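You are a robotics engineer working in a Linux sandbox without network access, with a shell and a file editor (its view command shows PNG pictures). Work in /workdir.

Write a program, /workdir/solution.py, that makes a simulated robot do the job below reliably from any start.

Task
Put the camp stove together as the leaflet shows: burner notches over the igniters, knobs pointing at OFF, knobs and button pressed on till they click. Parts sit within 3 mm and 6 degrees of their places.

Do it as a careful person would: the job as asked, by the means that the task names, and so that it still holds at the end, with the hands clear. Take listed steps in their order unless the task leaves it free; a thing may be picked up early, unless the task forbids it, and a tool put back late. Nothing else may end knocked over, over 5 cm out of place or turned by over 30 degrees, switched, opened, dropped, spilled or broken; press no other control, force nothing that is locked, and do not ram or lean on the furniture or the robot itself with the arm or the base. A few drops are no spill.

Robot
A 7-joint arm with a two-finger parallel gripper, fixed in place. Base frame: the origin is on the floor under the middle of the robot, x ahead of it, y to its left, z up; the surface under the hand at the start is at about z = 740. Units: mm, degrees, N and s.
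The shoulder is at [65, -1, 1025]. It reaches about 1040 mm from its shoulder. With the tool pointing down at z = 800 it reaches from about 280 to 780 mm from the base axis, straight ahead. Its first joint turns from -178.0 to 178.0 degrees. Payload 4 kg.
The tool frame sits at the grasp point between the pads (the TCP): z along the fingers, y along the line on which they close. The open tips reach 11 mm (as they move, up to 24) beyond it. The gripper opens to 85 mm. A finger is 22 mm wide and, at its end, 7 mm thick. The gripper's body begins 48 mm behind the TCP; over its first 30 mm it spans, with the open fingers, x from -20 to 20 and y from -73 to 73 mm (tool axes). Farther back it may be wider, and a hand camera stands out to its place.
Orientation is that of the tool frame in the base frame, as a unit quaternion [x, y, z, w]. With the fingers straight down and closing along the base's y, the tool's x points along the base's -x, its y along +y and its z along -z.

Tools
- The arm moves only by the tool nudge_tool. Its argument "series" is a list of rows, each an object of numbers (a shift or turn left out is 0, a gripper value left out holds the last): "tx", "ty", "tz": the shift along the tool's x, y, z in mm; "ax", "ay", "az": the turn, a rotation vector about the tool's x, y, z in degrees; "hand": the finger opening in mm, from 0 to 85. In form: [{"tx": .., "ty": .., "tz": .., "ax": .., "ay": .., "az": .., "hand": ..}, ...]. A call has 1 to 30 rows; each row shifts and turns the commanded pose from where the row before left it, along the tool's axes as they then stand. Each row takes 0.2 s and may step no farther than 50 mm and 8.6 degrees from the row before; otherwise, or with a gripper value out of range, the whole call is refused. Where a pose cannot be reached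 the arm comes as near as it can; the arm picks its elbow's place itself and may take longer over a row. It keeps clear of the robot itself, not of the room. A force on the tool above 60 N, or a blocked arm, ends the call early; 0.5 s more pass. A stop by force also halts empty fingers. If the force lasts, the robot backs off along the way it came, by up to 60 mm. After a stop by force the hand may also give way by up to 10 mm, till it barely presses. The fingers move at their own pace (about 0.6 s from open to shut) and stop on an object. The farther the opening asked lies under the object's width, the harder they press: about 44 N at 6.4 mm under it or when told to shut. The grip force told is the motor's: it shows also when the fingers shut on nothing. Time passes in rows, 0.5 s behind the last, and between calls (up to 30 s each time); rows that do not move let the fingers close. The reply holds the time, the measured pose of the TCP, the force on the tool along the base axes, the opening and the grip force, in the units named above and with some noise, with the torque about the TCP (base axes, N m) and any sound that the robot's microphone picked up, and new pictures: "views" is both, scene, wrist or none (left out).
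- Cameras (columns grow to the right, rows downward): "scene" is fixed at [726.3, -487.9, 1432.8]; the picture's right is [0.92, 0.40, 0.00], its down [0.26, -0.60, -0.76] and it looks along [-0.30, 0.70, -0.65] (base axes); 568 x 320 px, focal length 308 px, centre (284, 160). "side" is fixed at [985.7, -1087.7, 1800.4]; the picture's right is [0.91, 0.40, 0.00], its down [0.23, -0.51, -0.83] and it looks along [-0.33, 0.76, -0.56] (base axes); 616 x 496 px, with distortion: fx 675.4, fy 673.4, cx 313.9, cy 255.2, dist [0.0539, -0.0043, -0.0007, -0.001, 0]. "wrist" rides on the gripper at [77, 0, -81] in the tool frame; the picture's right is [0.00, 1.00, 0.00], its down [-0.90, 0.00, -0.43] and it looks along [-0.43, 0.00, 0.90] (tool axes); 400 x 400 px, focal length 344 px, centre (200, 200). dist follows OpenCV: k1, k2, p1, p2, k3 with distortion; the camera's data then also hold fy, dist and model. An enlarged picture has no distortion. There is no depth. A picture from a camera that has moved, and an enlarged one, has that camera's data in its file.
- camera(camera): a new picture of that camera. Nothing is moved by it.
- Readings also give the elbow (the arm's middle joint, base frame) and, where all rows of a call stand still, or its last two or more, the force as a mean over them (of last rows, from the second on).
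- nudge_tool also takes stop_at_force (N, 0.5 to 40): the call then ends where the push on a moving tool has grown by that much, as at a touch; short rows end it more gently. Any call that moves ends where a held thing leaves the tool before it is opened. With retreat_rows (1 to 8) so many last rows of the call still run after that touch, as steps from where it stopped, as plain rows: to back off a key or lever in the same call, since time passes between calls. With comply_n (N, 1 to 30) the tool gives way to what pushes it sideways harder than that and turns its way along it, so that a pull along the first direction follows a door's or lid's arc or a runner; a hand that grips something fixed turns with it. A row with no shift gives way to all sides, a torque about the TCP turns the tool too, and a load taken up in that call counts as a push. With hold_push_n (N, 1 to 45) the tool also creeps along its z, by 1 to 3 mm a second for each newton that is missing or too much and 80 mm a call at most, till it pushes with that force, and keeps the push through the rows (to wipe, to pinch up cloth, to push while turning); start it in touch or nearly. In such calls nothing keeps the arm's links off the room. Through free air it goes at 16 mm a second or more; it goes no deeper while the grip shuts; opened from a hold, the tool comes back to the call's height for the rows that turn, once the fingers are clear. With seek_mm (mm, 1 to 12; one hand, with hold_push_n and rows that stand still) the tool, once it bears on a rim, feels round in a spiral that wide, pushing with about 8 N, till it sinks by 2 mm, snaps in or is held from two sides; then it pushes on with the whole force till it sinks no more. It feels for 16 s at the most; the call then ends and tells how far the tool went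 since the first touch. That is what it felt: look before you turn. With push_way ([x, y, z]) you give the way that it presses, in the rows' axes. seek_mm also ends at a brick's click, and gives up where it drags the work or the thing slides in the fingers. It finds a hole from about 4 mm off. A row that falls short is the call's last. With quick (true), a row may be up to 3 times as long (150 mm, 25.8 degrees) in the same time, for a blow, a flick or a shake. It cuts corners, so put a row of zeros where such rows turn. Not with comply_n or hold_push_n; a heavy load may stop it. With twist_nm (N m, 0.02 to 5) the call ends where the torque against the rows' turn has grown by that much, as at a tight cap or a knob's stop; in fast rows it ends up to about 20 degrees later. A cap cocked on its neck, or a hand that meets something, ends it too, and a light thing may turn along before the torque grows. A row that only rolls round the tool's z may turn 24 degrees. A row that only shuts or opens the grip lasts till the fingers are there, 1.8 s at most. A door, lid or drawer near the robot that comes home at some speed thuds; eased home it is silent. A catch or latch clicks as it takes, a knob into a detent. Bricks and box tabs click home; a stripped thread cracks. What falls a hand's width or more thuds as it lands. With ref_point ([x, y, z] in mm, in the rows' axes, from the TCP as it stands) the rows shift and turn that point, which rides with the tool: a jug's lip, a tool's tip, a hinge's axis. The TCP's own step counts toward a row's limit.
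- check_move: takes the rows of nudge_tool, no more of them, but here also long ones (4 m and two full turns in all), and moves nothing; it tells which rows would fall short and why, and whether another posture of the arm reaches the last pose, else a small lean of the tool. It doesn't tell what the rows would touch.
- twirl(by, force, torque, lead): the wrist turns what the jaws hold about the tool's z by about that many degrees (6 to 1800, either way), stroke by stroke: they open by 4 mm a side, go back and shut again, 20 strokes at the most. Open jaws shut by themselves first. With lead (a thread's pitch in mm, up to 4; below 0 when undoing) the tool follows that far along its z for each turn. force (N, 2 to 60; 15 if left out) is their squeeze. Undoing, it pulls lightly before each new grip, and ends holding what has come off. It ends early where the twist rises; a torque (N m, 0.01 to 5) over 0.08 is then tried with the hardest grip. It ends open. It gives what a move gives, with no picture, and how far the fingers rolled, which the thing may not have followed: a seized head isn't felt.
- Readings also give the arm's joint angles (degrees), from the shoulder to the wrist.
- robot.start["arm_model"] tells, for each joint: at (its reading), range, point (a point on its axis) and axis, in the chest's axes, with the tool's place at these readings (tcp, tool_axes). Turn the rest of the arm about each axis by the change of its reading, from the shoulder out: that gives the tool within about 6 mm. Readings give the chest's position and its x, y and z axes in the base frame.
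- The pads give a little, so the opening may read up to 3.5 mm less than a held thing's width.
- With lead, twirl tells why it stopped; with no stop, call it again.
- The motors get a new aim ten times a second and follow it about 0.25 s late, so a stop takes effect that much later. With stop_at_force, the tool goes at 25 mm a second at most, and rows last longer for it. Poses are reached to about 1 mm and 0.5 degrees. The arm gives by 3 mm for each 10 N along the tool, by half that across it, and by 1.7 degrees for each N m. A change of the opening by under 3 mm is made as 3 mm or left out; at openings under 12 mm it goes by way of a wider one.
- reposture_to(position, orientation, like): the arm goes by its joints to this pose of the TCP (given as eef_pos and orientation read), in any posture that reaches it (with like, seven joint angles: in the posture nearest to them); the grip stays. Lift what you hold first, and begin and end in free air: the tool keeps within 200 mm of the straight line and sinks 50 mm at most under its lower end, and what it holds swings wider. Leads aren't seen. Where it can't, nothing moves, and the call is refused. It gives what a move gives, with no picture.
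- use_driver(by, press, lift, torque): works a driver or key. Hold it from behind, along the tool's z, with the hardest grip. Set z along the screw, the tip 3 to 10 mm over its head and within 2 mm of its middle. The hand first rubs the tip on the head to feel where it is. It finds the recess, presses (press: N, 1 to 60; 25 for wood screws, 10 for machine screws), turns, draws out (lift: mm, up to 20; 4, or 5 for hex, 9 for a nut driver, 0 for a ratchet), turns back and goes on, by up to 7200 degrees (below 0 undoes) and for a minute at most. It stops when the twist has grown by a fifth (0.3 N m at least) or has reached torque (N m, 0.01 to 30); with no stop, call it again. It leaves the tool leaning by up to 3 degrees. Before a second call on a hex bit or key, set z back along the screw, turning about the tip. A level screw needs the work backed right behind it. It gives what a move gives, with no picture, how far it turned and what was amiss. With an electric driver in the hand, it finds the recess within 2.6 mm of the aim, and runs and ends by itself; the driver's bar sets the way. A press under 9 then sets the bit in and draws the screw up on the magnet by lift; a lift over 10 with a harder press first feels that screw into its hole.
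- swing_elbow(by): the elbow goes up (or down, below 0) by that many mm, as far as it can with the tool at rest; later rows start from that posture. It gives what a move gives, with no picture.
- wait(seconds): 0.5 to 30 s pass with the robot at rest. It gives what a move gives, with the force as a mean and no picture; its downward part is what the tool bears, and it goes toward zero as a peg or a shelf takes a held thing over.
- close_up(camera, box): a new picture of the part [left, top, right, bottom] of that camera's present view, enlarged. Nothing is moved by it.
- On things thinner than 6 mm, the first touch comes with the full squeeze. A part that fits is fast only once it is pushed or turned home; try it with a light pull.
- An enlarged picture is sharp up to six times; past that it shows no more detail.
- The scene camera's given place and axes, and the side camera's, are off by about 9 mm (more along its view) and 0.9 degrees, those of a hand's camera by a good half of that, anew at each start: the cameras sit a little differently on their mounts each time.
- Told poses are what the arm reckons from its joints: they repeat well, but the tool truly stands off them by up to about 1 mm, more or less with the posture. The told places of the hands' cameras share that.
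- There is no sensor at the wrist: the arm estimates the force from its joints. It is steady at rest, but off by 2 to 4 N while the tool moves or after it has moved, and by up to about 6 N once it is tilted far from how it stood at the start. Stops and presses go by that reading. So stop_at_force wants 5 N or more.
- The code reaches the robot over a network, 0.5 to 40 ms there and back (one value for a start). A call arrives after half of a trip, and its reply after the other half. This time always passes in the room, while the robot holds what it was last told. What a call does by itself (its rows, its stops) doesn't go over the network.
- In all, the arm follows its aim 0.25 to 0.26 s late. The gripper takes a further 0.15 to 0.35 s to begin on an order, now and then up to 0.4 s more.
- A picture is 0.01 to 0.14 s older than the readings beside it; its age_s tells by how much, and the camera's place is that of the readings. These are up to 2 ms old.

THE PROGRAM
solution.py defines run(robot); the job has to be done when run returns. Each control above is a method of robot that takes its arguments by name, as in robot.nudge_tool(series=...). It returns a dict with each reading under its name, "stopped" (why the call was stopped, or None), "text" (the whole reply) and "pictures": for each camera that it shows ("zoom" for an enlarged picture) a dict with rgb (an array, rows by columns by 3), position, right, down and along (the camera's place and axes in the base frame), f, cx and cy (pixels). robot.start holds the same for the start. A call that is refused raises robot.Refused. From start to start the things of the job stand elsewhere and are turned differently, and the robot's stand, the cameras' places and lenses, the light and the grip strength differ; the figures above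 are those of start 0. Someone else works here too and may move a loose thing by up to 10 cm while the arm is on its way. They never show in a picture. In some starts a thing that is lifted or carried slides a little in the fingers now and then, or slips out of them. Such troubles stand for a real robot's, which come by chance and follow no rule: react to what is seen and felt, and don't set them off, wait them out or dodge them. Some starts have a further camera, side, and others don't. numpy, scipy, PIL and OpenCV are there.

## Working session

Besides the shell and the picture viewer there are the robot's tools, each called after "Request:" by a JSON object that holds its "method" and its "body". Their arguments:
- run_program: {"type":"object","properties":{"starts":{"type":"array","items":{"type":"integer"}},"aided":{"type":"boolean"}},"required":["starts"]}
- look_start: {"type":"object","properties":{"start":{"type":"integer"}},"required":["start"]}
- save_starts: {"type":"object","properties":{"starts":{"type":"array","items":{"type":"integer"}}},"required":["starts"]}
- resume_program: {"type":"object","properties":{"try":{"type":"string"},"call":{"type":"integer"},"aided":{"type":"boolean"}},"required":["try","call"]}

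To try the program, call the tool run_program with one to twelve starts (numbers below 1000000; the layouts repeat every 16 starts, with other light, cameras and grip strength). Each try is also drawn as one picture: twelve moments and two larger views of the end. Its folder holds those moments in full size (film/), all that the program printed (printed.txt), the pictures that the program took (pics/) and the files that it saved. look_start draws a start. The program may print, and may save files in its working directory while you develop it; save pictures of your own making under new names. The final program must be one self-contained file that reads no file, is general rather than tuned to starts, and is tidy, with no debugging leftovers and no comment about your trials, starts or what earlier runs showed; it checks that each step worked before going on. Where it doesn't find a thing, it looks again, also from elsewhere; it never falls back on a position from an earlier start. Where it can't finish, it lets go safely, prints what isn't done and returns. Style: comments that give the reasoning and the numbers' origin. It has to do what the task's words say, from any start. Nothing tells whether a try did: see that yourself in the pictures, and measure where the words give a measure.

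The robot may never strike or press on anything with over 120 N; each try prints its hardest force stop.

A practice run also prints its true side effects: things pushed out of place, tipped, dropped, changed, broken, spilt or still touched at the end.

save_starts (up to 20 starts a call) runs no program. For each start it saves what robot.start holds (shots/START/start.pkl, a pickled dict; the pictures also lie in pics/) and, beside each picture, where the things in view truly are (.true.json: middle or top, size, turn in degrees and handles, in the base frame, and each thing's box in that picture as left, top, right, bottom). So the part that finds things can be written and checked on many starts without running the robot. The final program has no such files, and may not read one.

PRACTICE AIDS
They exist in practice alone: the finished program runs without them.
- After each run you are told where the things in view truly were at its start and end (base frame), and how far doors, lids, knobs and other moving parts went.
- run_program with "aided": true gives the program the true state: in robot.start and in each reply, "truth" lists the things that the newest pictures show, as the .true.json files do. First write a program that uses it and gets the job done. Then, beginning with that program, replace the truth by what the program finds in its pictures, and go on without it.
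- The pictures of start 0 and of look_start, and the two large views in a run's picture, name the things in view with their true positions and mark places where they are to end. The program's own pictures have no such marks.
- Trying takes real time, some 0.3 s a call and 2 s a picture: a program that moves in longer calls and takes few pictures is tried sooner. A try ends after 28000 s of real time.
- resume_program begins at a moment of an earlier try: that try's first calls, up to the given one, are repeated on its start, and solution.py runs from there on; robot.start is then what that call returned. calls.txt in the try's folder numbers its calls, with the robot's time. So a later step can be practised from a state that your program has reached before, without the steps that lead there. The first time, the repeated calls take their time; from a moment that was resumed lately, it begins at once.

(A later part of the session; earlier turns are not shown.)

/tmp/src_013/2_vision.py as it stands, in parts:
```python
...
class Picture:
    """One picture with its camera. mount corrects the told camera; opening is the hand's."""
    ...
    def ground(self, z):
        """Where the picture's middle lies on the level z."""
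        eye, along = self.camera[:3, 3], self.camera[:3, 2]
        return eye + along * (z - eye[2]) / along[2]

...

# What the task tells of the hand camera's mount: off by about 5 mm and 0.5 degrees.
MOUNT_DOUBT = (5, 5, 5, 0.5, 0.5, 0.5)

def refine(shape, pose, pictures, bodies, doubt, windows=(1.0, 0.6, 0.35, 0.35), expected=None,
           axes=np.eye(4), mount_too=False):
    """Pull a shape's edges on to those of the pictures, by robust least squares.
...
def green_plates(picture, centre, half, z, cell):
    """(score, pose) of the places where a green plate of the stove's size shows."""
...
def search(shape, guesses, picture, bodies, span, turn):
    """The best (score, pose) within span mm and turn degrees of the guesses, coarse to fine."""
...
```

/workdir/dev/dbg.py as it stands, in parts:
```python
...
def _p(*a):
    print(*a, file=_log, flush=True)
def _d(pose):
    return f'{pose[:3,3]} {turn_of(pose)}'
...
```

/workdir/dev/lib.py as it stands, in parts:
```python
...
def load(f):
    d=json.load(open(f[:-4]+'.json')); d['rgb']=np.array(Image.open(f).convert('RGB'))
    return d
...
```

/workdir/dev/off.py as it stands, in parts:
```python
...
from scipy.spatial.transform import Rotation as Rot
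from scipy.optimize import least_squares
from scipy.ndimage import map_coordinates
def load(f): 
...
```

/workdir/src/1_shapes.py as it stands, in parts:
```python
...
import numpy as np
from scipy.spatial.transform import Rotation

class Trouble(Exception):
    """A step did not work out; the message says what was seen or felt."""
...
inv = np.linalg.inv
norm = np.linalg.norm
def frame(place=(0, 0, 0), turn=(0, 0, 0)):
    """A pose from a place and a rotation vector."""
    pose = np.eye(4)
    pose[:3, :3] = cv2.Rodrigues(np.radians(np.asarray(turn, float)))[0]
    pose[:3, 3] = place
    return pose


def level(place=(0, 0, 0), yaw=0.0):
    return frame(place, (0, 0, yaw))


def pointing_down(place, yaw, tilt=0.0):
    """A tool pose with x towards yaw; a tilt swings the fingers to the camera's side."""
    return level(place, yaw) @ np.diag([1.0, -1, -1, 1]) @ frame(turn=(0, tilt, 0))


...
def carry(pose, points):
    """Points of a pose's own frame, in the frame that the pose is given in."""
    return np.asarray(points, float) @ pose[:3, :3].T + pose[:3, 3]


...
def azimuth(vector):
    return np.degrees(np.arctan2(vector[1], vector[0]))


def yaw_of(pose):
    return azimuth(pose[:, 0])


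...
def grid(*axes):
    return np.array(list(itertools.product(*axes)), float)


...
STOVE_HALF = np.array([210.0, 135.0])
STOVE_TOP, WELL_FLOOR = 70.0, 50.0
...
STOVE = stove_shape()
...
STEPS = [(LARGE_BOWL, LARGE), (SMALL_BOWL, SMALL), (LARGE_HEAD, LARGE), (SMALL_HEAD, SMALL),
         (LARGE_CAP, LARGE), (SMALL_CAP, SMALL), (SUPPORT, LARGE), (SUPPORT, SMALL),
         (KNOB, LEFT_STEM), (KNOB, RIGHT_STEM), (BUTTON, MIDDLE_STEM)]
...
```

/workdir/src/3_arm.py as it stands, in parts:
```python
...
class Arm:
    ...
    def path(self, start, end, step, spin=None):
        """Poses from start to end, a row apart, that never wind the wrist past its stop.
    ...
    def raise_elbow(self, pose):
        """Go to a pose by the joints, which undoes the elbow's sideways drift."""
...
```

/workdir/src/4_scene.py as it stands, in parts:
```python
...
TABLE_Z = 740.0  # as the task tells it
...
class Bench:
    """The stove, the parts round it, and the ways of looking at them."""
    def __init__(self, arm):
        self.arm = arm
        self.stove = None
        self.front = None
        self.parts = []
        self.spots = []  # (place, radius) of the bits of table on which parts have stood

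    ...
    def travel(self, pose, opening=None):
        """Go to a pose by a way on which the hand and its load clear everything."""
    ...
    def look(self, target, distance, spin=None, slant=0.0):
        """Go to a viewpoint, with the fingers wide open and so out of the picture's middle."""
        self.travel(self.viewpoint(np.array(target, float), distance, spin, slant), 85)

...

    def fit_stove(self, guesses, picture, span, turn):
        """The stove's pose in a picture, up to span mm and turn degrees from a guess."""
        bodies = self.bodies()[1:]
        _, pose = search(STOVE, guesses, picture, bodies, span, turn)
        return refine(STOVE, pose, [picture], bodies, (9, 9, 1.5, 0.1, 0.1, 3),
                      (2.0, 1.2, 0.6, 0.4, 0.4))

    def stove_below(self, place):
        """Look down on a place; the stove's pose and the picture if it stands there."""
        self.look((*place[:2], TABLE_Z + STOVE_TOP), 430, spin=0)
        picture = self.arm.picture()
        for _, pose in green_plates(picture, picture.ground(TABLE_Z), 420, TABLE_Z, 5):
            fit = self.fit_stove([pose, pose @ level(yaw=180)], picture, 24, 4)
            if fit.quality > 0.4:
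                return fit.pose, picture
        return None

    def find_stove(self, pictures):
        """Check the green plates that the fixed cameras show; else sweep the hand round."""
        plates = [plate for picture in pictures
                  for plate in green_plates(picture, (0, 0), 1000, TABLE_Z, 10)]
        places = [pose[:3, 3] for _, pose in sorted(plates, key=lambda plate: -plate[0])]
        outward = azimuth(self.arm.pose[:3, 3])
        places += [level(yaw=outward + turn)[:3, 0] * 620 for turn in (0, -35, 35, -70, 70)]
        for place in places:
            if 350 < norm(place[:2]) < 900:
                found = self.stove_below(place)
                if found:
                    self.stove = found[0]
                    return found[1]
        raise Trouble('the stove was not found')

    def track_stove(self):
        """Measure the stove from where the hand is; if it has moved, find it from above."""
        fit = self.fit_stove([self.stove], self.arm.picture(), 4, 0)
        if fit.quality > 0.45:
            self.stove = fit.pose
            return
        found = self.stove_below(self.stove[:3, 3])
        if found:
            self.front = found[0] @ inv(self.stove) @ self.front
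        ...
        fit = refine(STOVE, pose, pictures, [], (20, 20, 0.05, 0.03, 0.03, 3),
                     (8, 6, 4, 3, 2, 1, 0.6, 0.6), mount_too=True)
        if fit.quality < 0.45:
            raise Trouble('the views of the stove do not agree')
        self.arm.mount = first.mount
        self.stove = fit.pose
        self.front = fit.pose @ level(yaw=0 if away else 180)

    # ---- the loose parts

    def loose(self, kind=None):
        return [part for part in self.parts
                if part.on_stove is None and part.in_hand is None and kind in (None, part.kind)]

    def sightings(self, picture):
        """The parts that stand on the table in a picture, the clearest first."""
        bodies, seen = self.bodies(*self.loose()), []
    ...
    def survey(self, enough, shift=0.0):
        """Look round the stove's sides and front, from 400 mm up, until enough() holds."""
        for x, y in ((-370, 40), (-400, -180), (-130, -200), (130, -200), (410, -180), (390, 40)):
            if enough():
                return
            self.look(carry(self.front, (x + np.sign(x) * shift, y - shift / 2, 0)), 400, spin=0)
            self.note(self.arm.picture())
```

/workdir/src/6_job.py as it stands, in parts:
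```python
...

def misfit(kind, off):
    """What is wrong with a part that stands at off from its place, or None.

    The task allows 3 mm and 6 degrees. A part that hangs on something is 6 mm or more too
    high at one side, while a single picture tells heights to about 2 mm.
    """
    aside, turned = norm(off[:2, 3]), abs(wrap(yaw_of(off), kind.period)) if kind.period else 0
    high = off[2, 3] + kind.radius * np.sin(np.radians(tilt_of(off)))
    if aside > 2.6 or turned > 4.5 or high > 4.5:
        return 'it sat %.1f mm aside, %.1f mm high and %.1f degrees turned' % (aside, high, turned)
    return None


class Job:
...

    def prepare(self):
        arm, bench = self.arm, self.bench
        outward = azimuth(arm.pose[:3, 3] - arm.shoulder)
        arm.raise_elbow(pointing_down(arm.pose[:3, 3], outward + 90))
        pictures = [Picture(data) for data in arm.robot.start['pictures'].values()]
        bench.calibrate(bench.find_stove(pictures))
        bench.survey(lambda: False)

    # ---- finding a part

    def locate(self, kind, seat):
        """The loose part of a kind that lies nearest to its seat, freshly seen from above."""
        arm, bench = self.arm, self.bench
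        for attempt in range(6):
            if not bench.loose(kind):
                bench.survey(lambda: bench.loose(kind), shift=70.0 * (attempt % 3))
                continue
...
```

```bash
cd /workdir && cat dev/q4.py dev/q5.py; ls runs | tail -15; ls runs/014_start20 | head -30; ls runs/014_start20/pics; cat runs/014_start20/log.txt; cat runs/014_start23/log.txt; ls shots | wc -l; ls shots/100 shots/100/pics
```

```text
import sys; sys.path.insert(0,'/workdir/dev')
from lib import *
np.set_printoptions(precision=2,suppress=True,linewidth=200)
for r,ns in (('014_start20',(1,2,3)),('014_start23',(1,2,3,4)),('014_start6',(1,2,3,4))):
    for n in ns:
        d,pic,b=loadfit(f'/workdir/runs/{r}/fit_{n:03d}.pkl'); pic.mount=np.eye(4)
        f=refine(STOVE,d['pose'],[pic],[],(20,20,20,2,2,3),(6,4,2.5,1.5,1,.6,.6))
        print(r,n,round(d['quality'],2),round(f.quality,2),f.pose[:3,3],turn_of(f.pose),d['mount'][:3,3])
import sys; sys.path.insert(0,'/workdir/dev')
from lib import *
np.set_printoptions(precision=2,suppress=True,linewidth=200)
R={}
for d in sorted(glob.glob('/workdir/shots/*')):
    s=int(d.split('/')[-1]); st=pickle.load(open(d+'/start.pkl','rb'))
    t=[x for x in truth(s) if x['name']=='camp stove'][0]
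    for cam,data in st['pictures'].items():
        pl=green_plates(Picture(data),(0,0),1000,740,10)
        good=[(sc,norm(p[:2,3]-t['centre'][:2])) for sc,p in pl if norm(p[:2,3]-t['centre'][:2])<130]
        bad=[sc for sc,p in pl if norm(p[:2,3]-t['centre'][:2])>=130]
        R.setdefault(cam,[]).append((s,good[0][0] if good else 0,good[0][1] if good else 0,max(bad+[0])))
for cam,v in R.items():
    v=np.array(v); print(cam,len(v),'true',np.percentile(v[:,1],[0,5,50]),'err',np.percentile(v[:,2],[50,100]),'false',np.percentile(v[:,3],[50,90,100]), v[v[:,1].argsort()[:4],:2].tolist())
print(np.array([pickle.load(open(d+'/start.pkl','rb'))['eef_pos'] for d in sorted(glob.glob('/workdir/shots/*'))]).std(0))
for s in range(16): print(s,pickle.load(open(f'/workdir/shots/{s}/start.pkl','rb'))['eef_pos'],[x['centre'][:2] for x in truth(s) if x['name']=='camp stove'][0],end=' | ')
013_start7
013_start8
013_start9
014_start15
014_start16
014_start17
014_start18
014_start19
014_start20
014_start21
014_start22
014_start23
014_start3
014_start4
014_start6
calls.txt
film
film.png
fit_001.pkl
fit_001_fit_stove.jpg
fit_002.pkl
fit_002_fit_stove.jpg
fit_003.pkl
fit_003_fit_stove.jpg
fit_004.pkl
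fit_004_fit_stove.jpg
fit_005.pkl
fit_005_fit_stove.jpg
log.txt
pics
printed.txt
solution.py
000_scene.json
000_scene.png
000_side.json
000_side.png
000_wrist.json
000_wrist.png
004_wrist.json
004_wrist.png
006_wrist.json
006_wrist.png
008_wrist.json
008_wrist.png
011_wrist.json
011_wrist.png
013_wrist.json
013_wrist.png
016_wrist.json
016_wrist.png
021_wrist.json
021_wrist.png
      fit 1 fit_stove q=0.33 n=1195 (0.33) spread=[0.18 0.21 0.56 0.1  0.09 0.08]
      nudge t=8.9 {} pos=[574.2, 370.6, 1135.0] F=[-1.1, -1.0, 1.0] w=85.3 gf=0.1 stopped=None [] 
      fit 2 fit_stove q=0.28 n=1180 (0.28) spread=[0.21 0.23 0.68 0.1  0.1  0.1 ]
      nudge t=10.7 {} pos=[554.4, 390.8, 1135.1] F=[-1.4, -0.8, -0.6] w=85.3 gf=0.0 stopped=None [] 
      fit 3 fit_stove q=0.30 n=1197 (0.30) spread=[0.19 0.22 0.58 0.1  0.09 0.09]
      fit 4 fit_stove q=0.07 n=1090 (0.07) spread=[0.46 0.43 0.98 0.1  0.1  0.19]
      fit 5 fit_stove q=0.14 n=748 (0.14) spread=[0.36 0.53 0.94 0.1  0.1  0.25]
      nudge t=27.5 {} pos=[550.4, -206.0, 1135.2] F=[-1.0, -0.3, 1.5] w=85.3 gf=0.0 stopped=None [] 
      nudge t=44.0 {} pos=[100.0, 297.5, 1133.0] F=[-0.5, -1.2, 0.6] w=85.3 gf=0.0 stopped=None [('out of reach, approached as far as the arm can', "row 21 (row 21: the arm would meet the robot's body; short by 6.0 mm and 0.0 degrees)")] clock: 44.0
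eef_pos: [100.0, 297.5, 1133.0]
orientation: [0.882, 0.42, 0.194, -0.091]
ft_force: [-0.5, -1.2, 0.6]
moment: [0.17, -0.28, -0.08]
gripper_width: 85.3
gripper_force: 0.0
joint angles: [30.3, -24.7, -40.2, 107.3, -7.7, 68.6, -18.9]
elbow: [-92.2, -97.1, 1405.0]
out of reach, approached as
      nudge t=44.8 {} pos=[99.0, 298.2, 1133.1] F=[-0.6, -0.9, -1.2] w=85.3 gf=0.2 stopped=None [('out of reach, approached as far as the arm can', "row 1 (row 1: the arm would meet the robot's body; short by 4.0 mm and 1.0 degrees)")] clock: 44.8
eef_pos: [99.0, 298.2, 1133.1]
orientation: [0.88, 0.424, 0.192, -0.092]
ft_force: [-0.6, -0.9, -1.2]
moment: [0.13, -0.38, -0.01]
gripper_width: 85.3
gripper_force: 0.2
joint angles: [30.7, -24.6, -40.1, 107.3, -7.8, 68.5, -18.5]
elbow: [-90.0, -97.1, 1406.1]
out of reach, approached as
      nudge t=50.4 {} pos=[-234.3, 477.6, 1130.4] F=[-0.9, -5.0, -0.1] w=85.3 gf=0.1 stopped=stopped in row 11: the force on the tool passed its limit at 65 N (the readings are from after the stop); the  [('stops so far', '1, the hardest at 65 N'), ('stopped in row 11', 'the force on the tool passed its limit at 65 N (the readings are from after the stop); the commanded pose is now the measured one')] 
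        move travel 1104 miss [-55.23  22.63 -21.15] [0.73 0.25 6.03]
  !! prepare t=50.4: a move was stopped: stopped in row 11: the force on the tool passed its limit at 65 N (the readings are from after the stop); the commanded pose is now the measured one
cpu 5.908070827
      fit 1 fit_stove q=0.59 n=1198 (0.59) spread=[0.15 0.16 0.4  0.1  0.09 0.06]
      fit 2 fit_stove q=0.69 n=1032 (0.69) spread=[0.13 0.14 0.19 0.08 0.06 0.05]
      fit 3 fit_stove q=0.74 n=881 (0.74) spread=[0.1  0.12 0.18 0.09 0.08 0.04]
      fit 4 fit_stove q=0.66 n=1023 (0.66) spread=[0.12 0.14 0.19 0.08 0.07 0.05]
  !! prepare t=23.1: the views of the stove do not agree
cpu 3.818188428
76
shots/100:
pics
start.pkl

shots/100/pics:
000_scene.json
000_scene.png
000_scene.true.json
000_side.json
000_side.png
000_side.true.json
000_wrist.json
000_wrist.png
000_wrist.true.json
```

View /workdir/start0/pics/000_side.png

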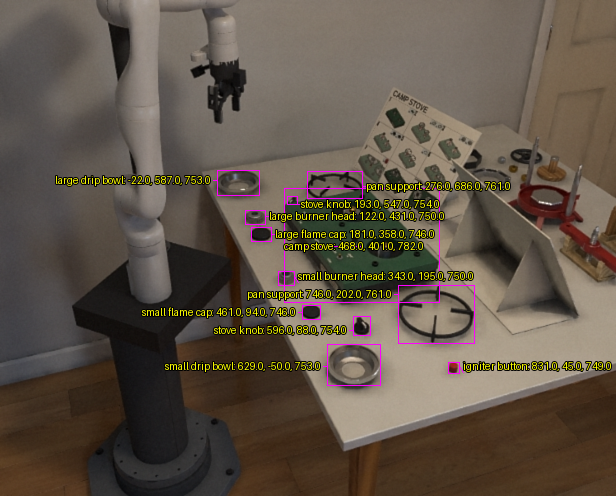

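```bash
cd /workdir && cat > dev/q6.py <<'EOF'
import sys; sys.path.insert(0,'/workdir/dev')
from lib import *
np.set_printoptions(precision=2,suppress=True,linewidth=200)
zs=set()
for d in sorted(glob.glob('/workdir/shots/*'),key=lambda d:int(d.split('/')[-1])):
    s=int(d.split('/')[-1]); st=pickle.load(open(d+'/start.pkl','rb'))
    T=[x for f in glob.glob(d+'/pics/*.true.json') for x in json.load(open(f))['things'] if x['name']=='camp stove']
    t=T[0]; zs.add(t['centre'][2])
    out=[]
    for cam,data in st['pictures'].items():
        if cam=='wrist': continue
        for sc,p in green_plates(Picture(data),(0,0),1000,740,10):
            e=norm(p[:2,3]-t['centre'][:2])
            if e>130 and sc>0.3: out.append((cam,round(float(sc),2),p[:2,3].round().tolist()))
    if s<16: print(s,st['eef_pos'],t['centre'],t.get('turn'),list(st['pictures']))
    if out: print('   false',s,s%16,out)
print(zs)
EOF
python dev/q6.py
```

```text
0 [91.7, 364.8, 1099.2] [468.0, 401.0, 782.0] None ['scene', 'wrist', 'side']
1 [191.4, 323.8, 1106.8] [410.0, 497.0, 782.0] None ['scene', 'wrist', 'side']
2 [131.7, 353.5, 1083.2] [435.0, 445.0, 782.0] None ['scene', 'wrist', 'side']
3 [467.5, 276.7, 1055.1] [494.0, 423.0, 782.0] None ['scene', 'wrist', 'side']
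   false 3 3 [('side', 0.62, [-320.0, -380.0])]
4 [90.6, 450.6, 1065.3] [600.0, 427.0, 782.0] None ['scene', 'wrist', 'side']
5 [456.1, -58.6, 1065.5] [542.0, -53.0, 782.0] None ['scene', 'wrist', 'side']
6 [308.6, 343.1, 1081.1] [537.0, 358.0, 782.0] None ['scene', 'wrist', 'side']
7 [454.6, 72.4, 1026.4] [490.0, 491.0, 782.0] None ['scene', 'wrist', 'side']
   false 7 7 [('side', 0.55, [-200.0, -550.0])]
8 [329.8, 260.4, 1095.7] [529.0, 464.0, 782.0] None ['scene', 'wrist', 'side']
9 [413.6, 201.8, 1021.7] [565.0, 425.0, 782.0] None ['scene', 'wrist', 'side']
10 [449.1, 31.8, 1099.8] [547.0, 345.0, 782.0] None ['scene', 'wrist', 'side']
   false 10 10 [('scene', 0.53, [-230.0, -600.0])]
11 [300.8, 302.2, 1044.4] [471.0, 556.0, 782.0] None ['scene', 'wrist', 'side']
12 [41.5, 373.9, 1113.9] [444.0, 487.0, 782.0] None ['scene', 'wrist', 'side']
13 [120.6, 454.0, 1052.0] [459.0, 529.0, 782.0] None ['scene', 'wrist', 'side']
   false 13 13 [('side', 0.39, [-430.0, -320.0])]
14 [351.0, 296.8, 1084.2] [422.0, 410.0, 782.0] None ['scene', 'wrist', 'side']
   false 14 14 [('scene', 0.31, [-580.0, -120.0]), ('side', 0.49, [-460.0, -280.0])]
15 [459.6, 12.3, 1079.8] [592.0, 446.0, 782.0] None ['scene', 'wrist', 'side']
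   false 15 15 [('scene', 0.59, [-120.0, -490.0])]
   false 103 7 [('side', 0.56, [-350.0, -310.0])]
   false 106 10 [('scene', 0.34, [-520.0, -240.0])]
   false 108 12 [('side', 0.53, [-360.0, -640.0])]
   false 109 13 [('side', 0.56, [-370.0, -630.0])]
   false 110 14 [('side', 0.68, [-290.0, -350.0])]
   false 111 15 [('side', 0.67, [-250.0, -360.0])]
   false 115 3 [('side', 0.67, [-220.0, -490.0])]
   false 121 9 [('scene', 0.31, [-370.0, -150.0])]
   false 122 10 [('scene', 0.58, [-140.0, -550.0])]
   false 124 12 [('side', 0.5, [-200.0, -500.0])]
   false 126 14 [('side', 0.69, [-330.0, -450.0])]
   false 127 15 [('scene', 0.58, [-180.0, -490.0])]
   false 137 9 [('side', 0.63, [-280.0, -400.0])]
   false 142 14 [('scene', 0.3, [-520.0, -130.0])]
   false 144 0 [('scene', 0.32, [-540.0, -210.0])]
   false 145 1 [('side', 0.61, [-410.0, -340.0])]
   false 149 5 [('side', 0.31, [-560.0, 410.0])]
   false 152 8 [('scene', 0.34, [-450.0, -110.0]), ('side', 0.59, [-320.0, -350.0])]
   false 153 9 [('side', 0.48, [-190.0, -340.0])]
   false 155 11 [('side', 0.39, [-260.0, -310.0])]
{782.0}
```

```bash
cd /workdir && grep -h "^  prepare" runs/01[234]*/log.txt | sed 's/.*mount//' | sort -u | head -40; cat runs/014_start3/log.txt | head -60
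```

```text
 [ 0.23  2.89 -6.69] [ 0.59 -0.53  0.2 ] parts 11
 [ 0.72  1.88 -2.98] [ 0.6  -0.33  0.18] parts 11
 [ 0.89  5.49 -3.32] [-0.04  0.38  0.51] parts 12
 [ 0.94 -4.11 -0.92] [-0.23  0.01 -0.03] parts 11
 [ 0.95 -1.24 12.02] [0.13 0.22 0.09] parts 11
 [ 1.   -0.85 -3.81] [-0.06 -0.32 -0.12] parts 11
 [ 1.61  3.06 -2.71] [ 0.37  0.1  -0.08] parts 11
 [ 2.15  5.77 -0.24] [0.11 0.69 0.03] parts 11
 [ 2.7   4.81 -4.26] [ 0.51 -0.18 -0.2 ] parts 11
 [ 2.86  5.83 -0.07] [0.12 0.6  0.21] parts 11
 [ 3.54  5.87 10.13] [ 0.04 -0.35  0.22] parts 11
 [ 5.5   0.88 -5.01] [-0.31 -0.14  0.22] parts 11
 [-0.24 -3.    2.87] [-0.37  0.12  0.14] parts 11
 [-0.26 -0.31 -2.98] [ 0.86 -0.35  0.11] parts 11
 [-0.67  3.93 -2.65] [ 0.28 -0.51 -0.43] parts 11
 [-1.08 -4.43  1.6 ] [0.15 0.28 0.62] parts 11
 [-1.16 -5.5  10.53] [0.1  0.03 0.35] parts 11
 [-1.34 -5.93 10.63] [0.08 0.07 0.52] parts 11
 [-1.36 -5.13  1.85] [0.06 0.29 0.31] parts 11
 [-2.99 -4.    4.59] [ 0.31 -0.28 -0.08] parts 11
 [-3.42  1.48 -1.3 ] [ 0.29 -0.16  0.32] parts 11
 [-4.33  6.21  1.12] [-0.24  0.    0.29] parts 11
 [0.91 5.9  8.93] [ 0.   -0.04  0.2 ] parts 11
 [3.38 5.24 6.54] [-0.11 -0.42  0.5 ] parts 11
 [3.4  5.01 6.51] [-0.16 -0.42  0.52] parts 11
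 [5.39 0.33 6.29] [-0.32 -0.38 -0.27] parts 11
      fit 1 fit_stove q=0.89 n=1158 (0.89) spread=[0.13 0.13 0.3  0.09 0.08 0.05]
      fit 2 fit_stove q=0.83 n=1033 (0.83) spread=[0.12 0.13 0.18 0.08 0.06 0.04]
      fit 3 fit_stove q=0.86 n=830 (0.86) spread=[0.09 0.12 0.16 0.08 0.07 0.03]
      fit 4 fit_stove q=0.75 n=1006 (0.75) spread=[0.13 0.14 0.19 0.08 0.07 0.05]
  prepare t=48.6 stove [487.24 417.89 739.98] [ -0.01   0.01 -45.06] mount [3.38 5.24 6.54] [-0.11 -0.42  0.5 ] parts 11
      fit 5 inspect q=0.88 n=700 (0.88 0.88) spread=[0.04 0.04 0.01 0.01 0.01 5.  ]
  inspect t=55.5 True [ 53.98 619.42 740.  ] [ 0.    0.   -0.05]
  locate t=55.5 ===== large drip bowl [ 53.98 619.42 740.  ] [ 0.    0.   -0.05]
      fit 6 inspect q=0.88 n=261 (0.88 0.88) spread=[0.03 0.04 0.01 0.01 0.01 5.  ]
  inspect t=65.0 True [ 53.98 619.66 740.01] [-0.    0.   -0.06]
      nudge t=67.6 {'stop_at_force': 8.0} pos=[86.4, 562.5, 783.6] F=[1.2, -1.5, -0.7] w=16.3 gf=0.0 stopped=None [] 
      nudge t=69.3 {} pos=[86.3, 562.6, 784.1] F=[0.7, 0.5, 0.5] w=3.2 gf=26.6 stopped=None [] 
  take t=69.3 tilt 0 q=[82.8, 50.5, -8.2, 79.7, 8.4, 50.4, -64.0]
  carry_over t=74.2 q=[44.6, 44.7, -9.0, 70.6, 6.8, 64.9, -24.2]
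      fit 7 measure_held q=0.81 n=137 (0.79 0.69 0.81 0.80 0.80 0.80 0.79 0.69) spread=[2.25 0.06 0.28 0.13 0.14 1.97]
  measure_held t=74.2 change [0.59 0.8  2.38] [-3.2   1.07 -0.37] F=[2.3, 0.4, -1.5] w=3.6
      fit 8 fit_stove q=0.84 n=149 (0.84) spread=[0.08 0.14 0.15 0.09 0.06 0.05]
  carry_over t=76.8 q=[42.0, 50.1, -9.9, 59.4, 4.8, 71.2, -20.7]
      fit 9 measure_held q=0.81 n=138 (0.80 0.79 0.80 0.79 0.80 0.80 0.81 0.80) spread=[2.27 0.06 0.27 0.12 0.17 1.96]
  measure_held t=77.9 change [0.07 0.02 0.09] [-0.11  0.05 -0.23] F=[-2.1, -0.7, -1.1] w=3.6
      nudge t=79.0 {'stop_at_force': 8.0} pos=[471.7, 457.1, 868.3] F=[-0.6, -0.1, -0.4] w=3.6 gf=27.0 stopped=None [] 
      nudge t=83.1 {'stop_at_force': 8.0} pos=[471.3, 456.9, 837.2] F=[-3.1, -0.3, 4.0] w=3.6 gf=27.0 stopped=None [] 
      fit 10 measure_held q=0.81 n=134 (0.81 0.80 0.80 0.80 0.81 0.78 0.77 0.77) spread=[2.27 0.05 0.27 0.13 0.17 1.96]
  measure_held t=83.1 change [ 0.05 -0.27 -0.87] [0.67 0.07 0.  ] F=[-3.1, -0.3, 4.0] w=3.6
  is_down t=83.1 True part in goal [-0.68  0.23  0.8 ] [ 0.62 -0.07  0.21]
      nudge t=85.2 {} pos=[471.4, 457.0, 837.1] F=[-2.2, 1.1, -0.3] w=10.8 gf=0.1 stopped=None [] 
  release t=86.7 
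  put_on t=86.7 stove change [0.14 0.18 0.92] [ 0.08 -0.12  0.13]
      fit 11 fit_stove q=0.87 n=574 (0.87) spread=[0.09 0.11 0.18 0.08 0.07 0.04]
      fit 12 verify q=0.91 n=700 (0.91) spread=[0.04 0.04 0.1  0.29 0.29 5.  ]
  verify t=89.2 [-0.52  0.14  1.16] [-0.33 -0.61  0.  ] stove change [-0.46 -0.83 -0.83] [-0.    0.01 -0.1 ]
      fit 13 inspect q=0.98 n=582 (0.98 0.98) spread=[0.04 0.04 0.01 0.01 0.01 5.  ]
  inspect t=92.9 True [624.97  17.61 740.  ] [ 0.   -0.   -0.05]
  locate t=92.9 ===== small drip bowl [624.97  17.61 740.  ] [ 0.   -0.   -0.05]
      fit 14 inspect q=0.87 n=314 (0.87 0.87) spread=[0.04 0.03 0.01 0.01 0.01 5.  ]
  inspect t=102.6 True [625.11  16.92 740.01] [ 0.    0.   -0.06]
      nudge t=105.2 {'stop_at_force': 8.0} pos=[597.9, 65.5, 783.6] F=[0.6, -0.4, 4.3] w=17.3 gf=0.4 stopped=None [] 
      nudge t=106.7 {} pos=[597.7, 66.0, 783.8] F=[0.5, -1.0, 3.1] w=3.6 gf=27.4 stopped=None [] 
  take t=106.7 tilt -0 q=[3.0, 48.2, -6.7, 84.8, 6.8, 47.4, 18.3]
  carry_over t=111.4 q=[37.5, 48.8, -6.9, 61.5, 5.5, 69.8, -13.8]
      fit 15 measure_held q=0.79 n=172 (0.78 0.62 0.78 0.76 0.78 0.79 0.78 0.77) spread=[2.1  0.05 0.23 0.12 0.11 2.14]
  measure_held t=111.4 change [ 1.09 -0.94  0.33] [ 1.35  0.01 -0.36] F=[0.7, 0.1, -1.0] w=3.6
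      fit 16 fit_stove q=0.77 n=116 (0.77) spread=[0.11 0.11 0.14 0.08 0.07 0.03]
  carry_over t=113.8 q=[38.7, 55.3, -5.8, 47.7, 6.3, 77.7, -13.3]
      fit 17 measure_held q=0.77 n=172 (0.77 0.77 0.77 0.77 0.76 0.77 0.77 0.77) spread=[2.09 0.04 0.22 0.12 0.12 2.15]
  measure_held t=114.9 change [-0.01 -0.11  0.02] [ 0.21 -0.07 -0.01] F=[-1.0, 0.5, 0.6] w=3.6
      nudge t=116.2 {'stop_at_force': 8.0} pos=[556.5, 419.5, 867.8] F=[-0.7, 0.1, 0.0] w=3.6 gf=27.3 stopped=None [] 
      nudge t=120.4 {'stop_at_force': 8.0} pos=[556.5, 419.0, 836.8] F=[0.0, 1.1, 4.3] w=3.6 gf=27.1 stopped=None [] 
      fit 18 measure_held q=0.74 n=171 (0.73 0.73 0.74 0.73 0.73 0.68 0.71 0.70) spread=[2.09 0.04 0.21 0.12 0.12 2.15]
  measure_held t=120.4 change [ 0.02  0.04 -0.7 ] [-0.23 -0.08 -0.03] F=[0.0, 1.1, 4.3] w=3.6
  is_down t=120.4 True part in goal [0.47 0.61 0.55] [-0.15  0.1   0.43]
      nudge t=122.5 {} pos=[556.4, 419.0, 836.8] F=[0.9, 0.7, 1.6] w=10.8 gf=0.1 stopped=None [] 
  release t=124.0 
  put_on t=124.0 stove change [0.35 0.61 0.36] [ 0.11 -0.    0.18]
      fit 19 fit_stove q=0.92 n=522 (0.92) spread=[0.1  0.11 0.19 0.08 0.08 0.04]
      fit 20 verify q=0.92 n=582 (0.92) spread=[0.05 0.05 0.1  0.24 0.24 5.  ]
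  verify t=127.0 [1.14 0.38 1.29] [-0.62 -0.6   0.  ] stove change [-0.63 -0.24 -0.58] [-0.02  0.06 -0.17]
      fit 21 inspect q=0.97 n=272 (0.97 0.97) spread=[0.02 0.02 0.01 0.01 0.01 0.08]
  inspect t=129.9 True [193.5  401.25 740.  ] [  0.    -0.   -28.59]
  locate t=129.9 ===== large burner head [193.5  401.25 740.  ] [  0.    -0.   -28.59]
```

```bash
cd /workdir && cp -r src /tmp/src_014 && python - <<'EOF'
import re
p='src/4_scene.py'; s=open(p).read()
a=s.index('    def fit_stove(self'); b=s.index('    # ---- the loose parts')
new='''    def fit_stove(self, guesses, picture, span, turn):
        """The stove's pose in a picture, up to span mm and turn degrees from a guess."""
        bodies = self.bodies()[1:]
        _, pose = search(STOVE, guesses, picture, bodies, span, turn)
        if self.calibrated:
            return refine(STOVE, pose, [picture], bodies, (9, 9, 1.5, 0.1, 0.1, 3),
                          (2.0, 1.2, 0.6, 0.4, 0.4))
        # A camera that is not yet calibrated shows the stove too high or low, and tilted.
        return refine(STOVE, pose, [picture], bodies, (20, 20, 20, 2, 2, 3),
                      (6, 4, 2.5, 1.5, 1, 0.6, 0.6))

    def stove_below(self, place, spin=0):
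        """Look down on a place; the stove's pose and the picture if it stands there."""
        self.look((*place[:2], TABLE_Z + STOVE_TOP), 430, spin)
        picture = self.arm.picture()
        for _, pose in green_plates(picture, picture.ground(TABLE_Z), 420, TABLE_Z, 5):
            for depth in (0,) if self.calibrated else (0, -14, 14, -28, 28):
                guesses = [pose @ level((0, 0, depth), yaw) for yaw in (0, 180)]
                fit = self.fit_stove(guesses, picture, 24, 4)
                if fit.quality > 0.5:
                    return fit.pose, picture
        return None

    def find_stove(self):
        """Look down on the green plate that the cameras show on the table ahead.

        A wall may stand beside the table, so until a plate shows, the hand only turns on
        the spot to look from elsewhere.
        """
        arm = self.arm
        place = arm.pose[:3, 3]
        for spin in (90, 0, -90):
            self.travel(pointing_down(place, azimuth(place - arm.shoulder) + spin), 85)
            plates = [plate for camera in arm.robot.start['pictures']
                      for plate in green_plates(arm.picture(camera), (0, 0), 1000, TABLE_Z, 10)
                      if plate[1][0, 3] > STOVE_HALF[0] and norm(plate[1][:2, 3]) < 900]
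            if plates:
                _, pose = max(plates, key=lambda plate: plate[0])
                found = self.stove_below(pose[:3, 3], spin - 90 if spin > -90 else 90)
                if found:
                    return found
        raise Trouble('the stove was not found')

    def stand_stove(self, pose):
        """Note the stove's pose, and the same turned so that its -y faces the robot."""
        away = pose[:3, 1] @ (pose[:3, 3] - self.arm.shoulder) > 0
        self.stove, self.front = pose, pose @ level(yaw=0 if away else 180)

    def track_stove(self):
        """Measure the stove from where the hand is; if it has moved, find it from above."""
        fit = self.fit_stove([self.stove], self.arm.picture(), 4, 0)
        if fit.quality > 0.45:
            self.stove = fit.pose
            return
        found = self.stove_below(self.stove[:3, 3])
        if found:
            self.stand_stove(found[0])
        raise Trouble('the stove was not where it had been seen')

    def fit_mount(self, views):
        """Find the mount with which all (picture, pose in its camera) show one level stove."""
        marks = grid((-100, 100), (-80, 80), [STOVE_TOP])

        def placed(values):
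            return frame(values[:3], values[3:6]), level((*values[6:8], TABLE_Z), values[8])

        def misses(values):
            mount, stove = placed(values)
            gaps = [carry(picture.told @ mount @ seen, marks) - carry(stove, marks)
                    for picture, seen in views]
            return np.append(gaps, values[:6] / MOUNT_DOUBT)

        first = views[0][0].told @ views[0][1]
        guess = [0] * 6 + [*first[:2, 3], yaw_of(first)]
        self.arm.mount, stove = placed(least_squares(misses, guess, loss='soft_l1').x)
        self.stand_stove(stove)

    def calibrate(self):
        """Fit the hand camera's mount to views of the stove from above and from all round."""
        pose, picture = self.find_stove()
        views = [(picture, inv(picture.camera) @ pose)]
        self.fit_mount(views)
        for x, spin, slant in ((60, -120, 25), (0, 0, 25), (-60, 120, 25)):
            self.look(carry(self.front, (x, -30, STOVE_TOP)), 290, spin, slant)
            picture = self.arm.picture()
            fit = self.fit_stove([self.stove], picture, 24, 2)
            if fit.quality < 0.5:
                raise Trouble('the stove was not where it had been seen')
            views.append((picture, inv(picture.camera) @ fit.pose))
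            self.fit_mount(views)
        pictures = [picture for picture, _ in views]
        pictures[0].mount = self.arm.mount
        fit = refine(STOVE, self.stove, pictures, [], (20, 20, 0.05, 0.03, 0.03, 3),
                     (3, 2, 1, 0.6, 0.6), mount_too=True)
        if fit.quality < 0.45:
            raise Trouble('the views of the stove did not agree')
        self.arm.mount, self.calibrated = pictures[0].mount, True
        self.stand_stove(fit.pose)

'''
s=s[:a]+new+s[b:]
s=s.replace("        self.front = None\n        self.parts","        self.front = None\n        self.calibrated = False\n        self.parts")
open(p,'w').write(s)
p='src/2_vision.py'; s=open(p).read()
s=s.replace("""# What the task tells of the hand camera's mount: off by about 5 mm and 0.5 degrees.
MOUNT_DOUBT = (5, 5, 5, 0.5, 0.5, 0.5)""","""# As the task tells, the hand camera is about 5 mm and 0.5 degrees off, more along its view.
MOUNT_DOUBT = (5, 5, 10, 0.5, 0.5, 0.5)""")
open(p,'w').write(s)
p='src/1_shapes.py'; s=open(p).read()
s=s.replace("from scipy.spatial.transform","from scipy.optimize import least_squares\nfrom scipy.spatial.transform")
open(p,'w').write(s)
p='src/6_job.py'; s=open(p).read()
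a=s.index('    def prepare(self'); b=s.index('    # ---- finding a part')
s=s[:a]+'''    def prepare(self):
        """Bring the elbow up, find the stove, calibrate on it and note where the parts lie."""
        arm, bench = self.arm, self.bench
        outward = azimuth(arm.pose[:3, 3] - arm.shoulder)
        arm.raise_elbow(pointing_down(arm.pose[:3, 3], outward + 90))
        persist('finding the stove', 3, bench.calibrate)
        bench.survey(lambda: False)

'''+s[b:]
s=s.replace('''def misfit(kind, off):''','''def persist(name, tries, step):
    """Run a step until it works out."""
    for tried in range(1, tries + 1):
        try:
            return step()
        except Trouble as trouble:
            print('%s, try %d: %s' % (name, tried, trouble))
    raise Trouble('%s failed %d times' % (name, tries))


def misfit(kind, off):''')
open(p,'w').write(s)
EOF
cat > dev/only_prepare.py <<'EOF'
STEPS[:] = []
_fm = Bench.fit_mount
def _fm2(self, views):
    _fm(self, views); _p('   mount', _d(self.arm.mount), 'stove', _d(self.stove))
Bench.fit_mount = _fm2
EOF
sh dev/mk.sh dev/only_prepare.py
```

```text
(no output)
```

Request:
{"method": "run_program", "body": {"starts": [20,23,5,8]}}

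```text
start 20: the program ran to its end; ended at 47 s after 25 calls; force stops 0; side effects: none; picture: runs/018_start20/film.png
truly, at the start (base frame, mm): camp stove middle [600.0, 427.0, 782.0], turned -39.0 degrees; large drip bowl middle [93.0, 614.0, 753.0], turned 134.0 degrees; large burner head middle [291.0, 366.0, 750.0], turned 136.0 degrees; large flame cap middle [266.0, 581.0, 746.0], turned 74.0 degrees; pan support middle [340.0, 737.0, 761.0], turned -48.0 degrees; small drip bowl middle [682.0, 0.0, 753.0], turned 133.0 degrees; small burner head middle [537.0, 91.0, 750.0], turned 23.0 degrees; small flame cap middle [444.0, 237.0, 746.0], turned 116.0 degrees; pan support middle [881.0, 202.0, 761.0], turned 136.0 degrees; stove knob middle [196.0, 690.0, 754.0], turned 108.0 degrees; stove knob middle [753.0, 98.0, 754.0], turned -86.0 degrees; igniter button middle [808.0, -52.0, 749.0], turned -59.0 degrees
truly, at the end (base frame, mm): camp stove middle [600.0, 427.0, 782.0], turned -39.0 degrees; large drip bowl middle [93.0, 614.0, 753.0], turned 134.0 degrees; large burner head middle [291.0, 366.0, 750.0], turned 136.0 degrees; large flame cap middle [266.0, 581.0, 746.0], turned 74.0 degrees; pan support middle [340.0, 737.0, 761.0], turned -48.0 degrees; small drip bowl middle [682.0, 0.0, 753.0], turned 133.0 degrees; small burner head middle [537.0, 91.0, 750.0], turned 23.0 degrees; small flame cap middle [444.0, 237.0, 746.0], turned 116.0 degrees; pan support middle [881.0, 202.0, 761.0], turned 136.0 degrees; stove knob middle [196.0, 690.0, 754.0], turned 108.0 degrees; stove knob middle [753.0, 98.0, 754.0], turned -86.0 degrees; igniter button middle [808.0, -52.0, 749.0], turned -59.0 degrees; press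 leaflet middle [956.0, 475.0, 873.0], turned 135.0 degrees

start 23: the program ran to its end; ended at 47 s after 25 calls; force stops 0; side effects: none; picture: runs/018_start23/film.png
truly, at the start (base frame, mm): camp stove middle [490.0, 491.0, 782.0], turned -46.0 degrees; large drip bowl middle [76.0, 679.0, 753.0], turned -41.0 degrees; large burner head middle [152.0, 499.0, 750.0], turned 156.0 degrees; large flame cap middle [260.0, 375.0, 746.0], turned 24.0 degrees; pan support middle [275.0, 761.0, 761.0], turned -54.0 degrees; small drip bowl middle [580.0, 58.0, 753.0], turned -25.0 degrees; small burner head middle [494.0, 140.0, 750.0], turned 85.0 degrees; small flame cap middle [391.0, 283.0, 746.0], turned -100.0 degrees; pan support middle [791.0, 260.0, 761.0], turned -54.0 degrees; stove knob middle [209.0, 602.0, 754.0], turned 117.0 degrees; stove knob middle [604.0, 193.0, 754.0], turned -111.0 degrees; igniter button middle [834.0, 98.0, 749.0], turned 37.0 degrees
truly, at the end (base frame, mm): camp stove middle [490.0, 491.0, 782.0], turned -46.0 degrees; large drip bowl middle [76.0, 679.0, 753.0], turned -41.0 degrees; large burner head middle [152.0, 499.0, 750.0], turned 156.0 degrees; large flame cap middle [260.0, 375.0, 746.0], turned 24.0 degrees; pan support middle [275.0, 761.0, 761.0], turned -54.0 degrees; small drip bowl middle [580.0, 58.0, 753.0], turned -25.0 degrees; small burner head middle [494.0, 140.0, 750.0], turned 85.0 degrees; small flame cap middle [391.0, 283.0, 746.0], turned -100.0 degrees; pan support middle [791.0, 260.0, 761.0], turned -54.0 degrees; stove knob middle [209.0, 602.0, 754.0], turned 117.0 degrees; stove knob middle [604.0, 193.0, 754.0], turned -111.0 degrees; igniter button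 middle [834.0, 98.0, 749.0], turned 37.0 degrees; press leaflet middle [849.0, 510.0, 873.0], turned 135.0 degrees

start 5: the program ran to its end; ended at 49 s after 25 calls; force stops 0; side effects: none; picture: runs/018_start5/film.png
truly, at the start (base frame, mm): camp stove middle [542.0, -53.0, 782.0], turned -89.0 degrees; large drip bowl middle [412.0, 435.0, 753.0], turned 3.0 degrees; large burner head middle [368.0, 231.0, 750.0], turned -106.0 degrees; large flame cap middle [343.0, 64.0, 746.0], turned 100.0 degrees; pan support middle [628.0, 293.0, 761.0], turned -109.0 degrees; small drip bowl middle [355.0, -496.0, 753.0], turned -115.0 degrees; small burner head middle [340.0, -151.0, 750.0], turned -30.0 degrees; small flame cap middle [334.0, -65.0, 746.0], turned 19.0 degrees; pan support middle [616.0, -430.0, 761.0], turned -83.0 degrees; stove knob middle [474.0, 223.0, 754.0], turned -51.0 degrees; stove knob middle [452.0, -345.0, 754.0], turned -127.0 degrees; igniter button middle [489.0, -490.0, 749.0], turned -177.0 degrees
truly, at the end (base frame, mm): camp stove middle [542.0, -53.0, 782.0], turned -89.0 degrees; large drip bowl middle [412.0, 435.0, 753.0], turned 3.0 degrees; large burner head middle [368.0, 231.0, 750.0], turned -106.0 degrees; large flame cap middle [343.0, 64.0, 746.0], turned 100.0 degrees; pan support middle [628.0, 293.0, 761.0], turned -109.0 degrees; small drip bowl middle [355.0, -496.0, 753.0], turned -115.0 degrees; small burner head middle [340.0, -151.0, 750.0], turned -30.0 degrees; small flame cap middle [334.0, -65.0, 746.0], turned 19.0 degrees; pan support middle [616.0, -430.0, 761.0], turned -83.0 degrees; stove knob middle [474.0, 223.0, 754.0], turned -51.0 degrees; stove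 knob middle [452.0, -345.0, 754.0], turned -127.0 degrees; igniter button middle [489.0, -490.0, 749.0], turned -177.0 degrees; press leaflet middle [861.0, -290.0, 873.0], turned 90.0 degrees

start 8: the program ran to its end; ended at 46 s after 25 calls; force stops 0; side effects: none; picture: runs/018_start8/film.png
truly, at the start (base frame, mm): camp stove middle [529.0, 464.0, 782.0], turned 132.0 degrees; large drip bowl middle [57.0, 682.0, 753.0], turned -148.0 degrees; large burner head middle [211.0, 476.0, 750.0], turned -71.0 degrees; large flame cap middle [273.0, 580.0, 746.0], turned -49.0 degrees; pan support middle [289.0, 787.0, 761.0], turned 43.0 degrees; small drip bowl middle [757.0, -4.0, 753.0], turned -132.0 degrees; small burner head middle [343.0, 321.0, 750.0], turned 179.0 degrees; small flame cap middle [427.0, 252.0, 746.0], turned 29.0 degrees; pan support middle [877.0, 213.0, 761.0], turned 51.0 degrees; stove knob middle [200.0, 628.0, 754.0], turned 2.0 degrees; stove knob middle [662.0, 184.0, 754.0], turned 58.0 degrees; igniter button middle [684.0, 61.0, 749.0], turned 118.0 degrees
truly, at the end (base frame, mm): camp stove middle [529.0, 464.0, 782.0], turned 132.0 degrees; large drip bowl middle [57.0, 682.0, 753.0], turned -148.0 degrees; large burner head middle [211.0, 476.0, 750.0], turned -71.0 degrees; large flame cap middle [273.0, 580.0, 746.0], turned -49.0 degrees; pan support middle [289.0, 787.0, 761.0], turned 43.0 degrees; small drip bowl middle [757.0, -4.0, 753.0], turned -132.0 degrees; small burner head middle [343.0, 321.0, 750.0], turned 179.0 degrees; small flame cap middle [427.0, 252.0, 746.0], turned 29.0 degrees; pan support middle [877.0, 213.0, 761.0], turned 51.0 degrees; stove knob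 middle [200.0, 628.0, 754.0], turned 2.0 degrees; stove knob middle [662.0, 184.0, 754.0], turned 58.0 degrees; igniter button middle [684.0, 61.0, 749.0], turned 118.0 degrees; press leaflet middle [920.0, 510.0, 873.0], turned 135.0 degrees
```

```bash
cd /workdir && for d in runs/018_*; do echo $d; cat $d/log.txt $d/printed.txt | cut -c1-170; done; ls runs | tail -12
```

```text
runs/018_start20
      nudge t=3.4 {} pos=[299.6, 348.5, 1077.4] F=[-0.4, -1.3, -1.0] w=85.3 gf=0.0 stopped=None [] 
   mount [ -0.01   0.01 -15.48] [ 0.13 -0.23 -0.  ] stove [592.73 428.2  740.  ] [  0.     0.   -38.51]
      fit 1 fit_stove q=0.90 n=1197 (0.90) spread=[0.14 0.25 0.32 0.23 0.14 0.05]
   mount [  7.24   2.68 -15.52] [-0.04 -0.16 -0.07] stove [594.24 419.59 740.  ] [  0.     0.   -38.42]
      fit 2 fit_stove q=0.80 n=1029 (0.80) spread=[0.14 0.18 0.19 0.09 0.07 0.05]
   mount [  7.31   2.95 -15.26] [-0.01 -0.19 -0.03] stove [594.31 419.83 740.  ] [  0.     0.   -38.45]
      fit 3 fit_stove q=0.91 n=929 (0.91) spread=[0.1  0.16 0.16 0.14 0.1  0.03]
   mount [  7.14   2.86 -15.26] [-0.01 -0.18  0.13] stove [594.45 419.94 740.  ] [  0.     0.   -38.62]
      fit 4 fit_stove q=0.84 n=994 (0.84) spread=[0.14 0.15 0.18 0.11 0.07 0.04]
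  prepare t=46.5 stove [594.52 419.92 739.99] [ -0.02   0.01 -38.71] mount [  7.48   3.3  -15.21] [ 0.06 -0.23  0.21] parts 11
cpu 13.062189955
runs/018_start23
      nudge t=5.5 {} pos=[456.6, 54.6, 1101.1] F=[0.0, -0.8, -1.4] w=85.1 gf=0.0 stopped=None [] 
   mount [ -0.01   0.02 -13.04] [-0.13 -0.33 -0.  ] stove [494.13 488.35 740.  ] [  0.    0.  -45.8]
      fit 1 fit_stove q=0.84 n=1199 (0.84) spread=[0.15 0.27 0.36 0.24 0.15 0.05]
   mount [ -3.7    7.88 -12.81] [-0.39 -0.44 -0.03] stove [484.08 484.24 740.  ] [  0.    0.  -45.8]
      fit 2 fit_stove q=0.74 n=1075 (0.74) spread=[0.14 0.17 0.2  0.13 0.07 0.05]
   mount [ -3.57   8.12 -12.59] [-0.36 -0.47  0.04] stove [484.16 484.47 740.  ] [  0.     0.   -45.86]
      fit 3 fit_stove q=0.80 n=897 (0.80) spread=[0.11 0.17 0.18 0.16 0.11 0.04]
   mount [ -3.84   8.05 -12.42] [-0.36 -0.44  0.09] stove [484.15 484.56 740.  ] [  0.     0.   -45.91]
      fit 4 fit_stove q=0.79 n=913 (0.79) spread=[0.14 0.2  0.22 0.13 0.09 0.05]
  prepare t=47.0 stove [484.21 484.5  739.99] [ -0.02   0.01 -46.  ] mount [ -3.77   8.24 -12.37] [-0.33 -0.46  0.18] parts 11
cpu 13.761041088
runs/018_start5
      nudge t=7.3 {} pos=[455.8, -58.5, 1065.6] F=[-0.9, -0.3, 0.4] w=85.2 gf=0.0 stopped=None [] 
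   mount [-0.    0.   -3.29] [ 0.24 -0.37 -0.  ] stove [536.24 -55.09 740.  ] [  0.     0.   -89.68]
      fit 1 fit_stove q=0.90 n=1189 (0.90) spread=[0.14 0.24 0.29 0.22 0.14 0.04]
   mount [-0.5   2.85 -3.08] [ 0.17 -0.5  -0.17] stove [533.04 -53.14 740.  ] [  0.    0.  -89.5]
      fit 2 fit_stove q=0.88 n=1004 (0.88) spread=[0.11 0.15 0.17 0.1  0.07 0.04]
   mount [-0.26  3.04 -2.79] [ 0.19 -0.54 -0.02] stove [533.36 -53.03 740.  ] [  0.     0.   -89.65]
      fit 3 fit_stove q=0.92 n=859 (0.92) spread=[0.1  0.15 0.15 0.11 0.09 0.04]
   mount [-0.43  3.08 -2.62] [ 0.17 -0.52 -0.13] stove [533.16 -52.88 740.  ] [  0.     0.   -89.55]
      fit 4 fit_stove q=0.84 n=958 (0.84) spread=[0.13 0.16 0.18 0.11 0.07 0.04]
  prepare t=48.7 stove [533.2  -52.85 739.98] [ -0.01   0.01 -89.46] mount [-0.04  3.75 -2.59] [ 0.28 -0.59 -0.24] parts 11
cpu 13.381598274
runs/018_start8
      nudge t=3.9 {} pos=[329.8, 260.1, 1095.7] F=[-0.4, -0.7, 0.7] w=85.2 gf=0.1 stopped=None [] 
   mount [ 0.01 -0.02 11.58] [-0.02  0.26  0.  ] stove [533.18 468.5  740.  ] [  0.     0.   132.46]
      fit 1 fit_stove q=0.89 n=1130 (0.89) spread=[0.16 0.24 0.29 0.22 0.16 0.04]
   mount [ 1.02 -1.77 11.73] [ 0.05  0.23 -0.04] stove [535.4  469.34 740.  ] [  0.    0.  132.5]
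      fit 2 fit_stove q=0.88 n=1000 (0.88) spread=[0.12 0.14 0.15 0.1  0.07 0.04]
   mount [ 1.42 -1.83 12.03] [0.02 0.17 0.12] stove [535.48 469.56 740.  ] [  0.     0.   132.32]
      fit 3 fit_stove q=0.89 n=898 (0.89) spread=[0.08 0.13 0.15 0.12 0.08 0.03]
   mount [ 1.23 -1.55 12.1 ] [0.06 0.18 0.07] stove [535.33 469.64 740.  ] [  0.     0.   132.36]
      fit 4 fit_stove q=0.84 n=993 (0.84) spread=[0.13 0.15 0.16 0.1  0.07 0.04]
  prepare t=46.0 stove [535.39 469.67 739.99] [ -0.     0.   132.35] mount [ 1.33 -1.36 12.15] [0.09 0.17 0.08] parts 11
cpu 13.450727043
014_start19
014_start20
014_start21
014_start22
014_start23
014_start3
014_start4
014_start6
018_start20
018_start23
018_start5
018_start8
```

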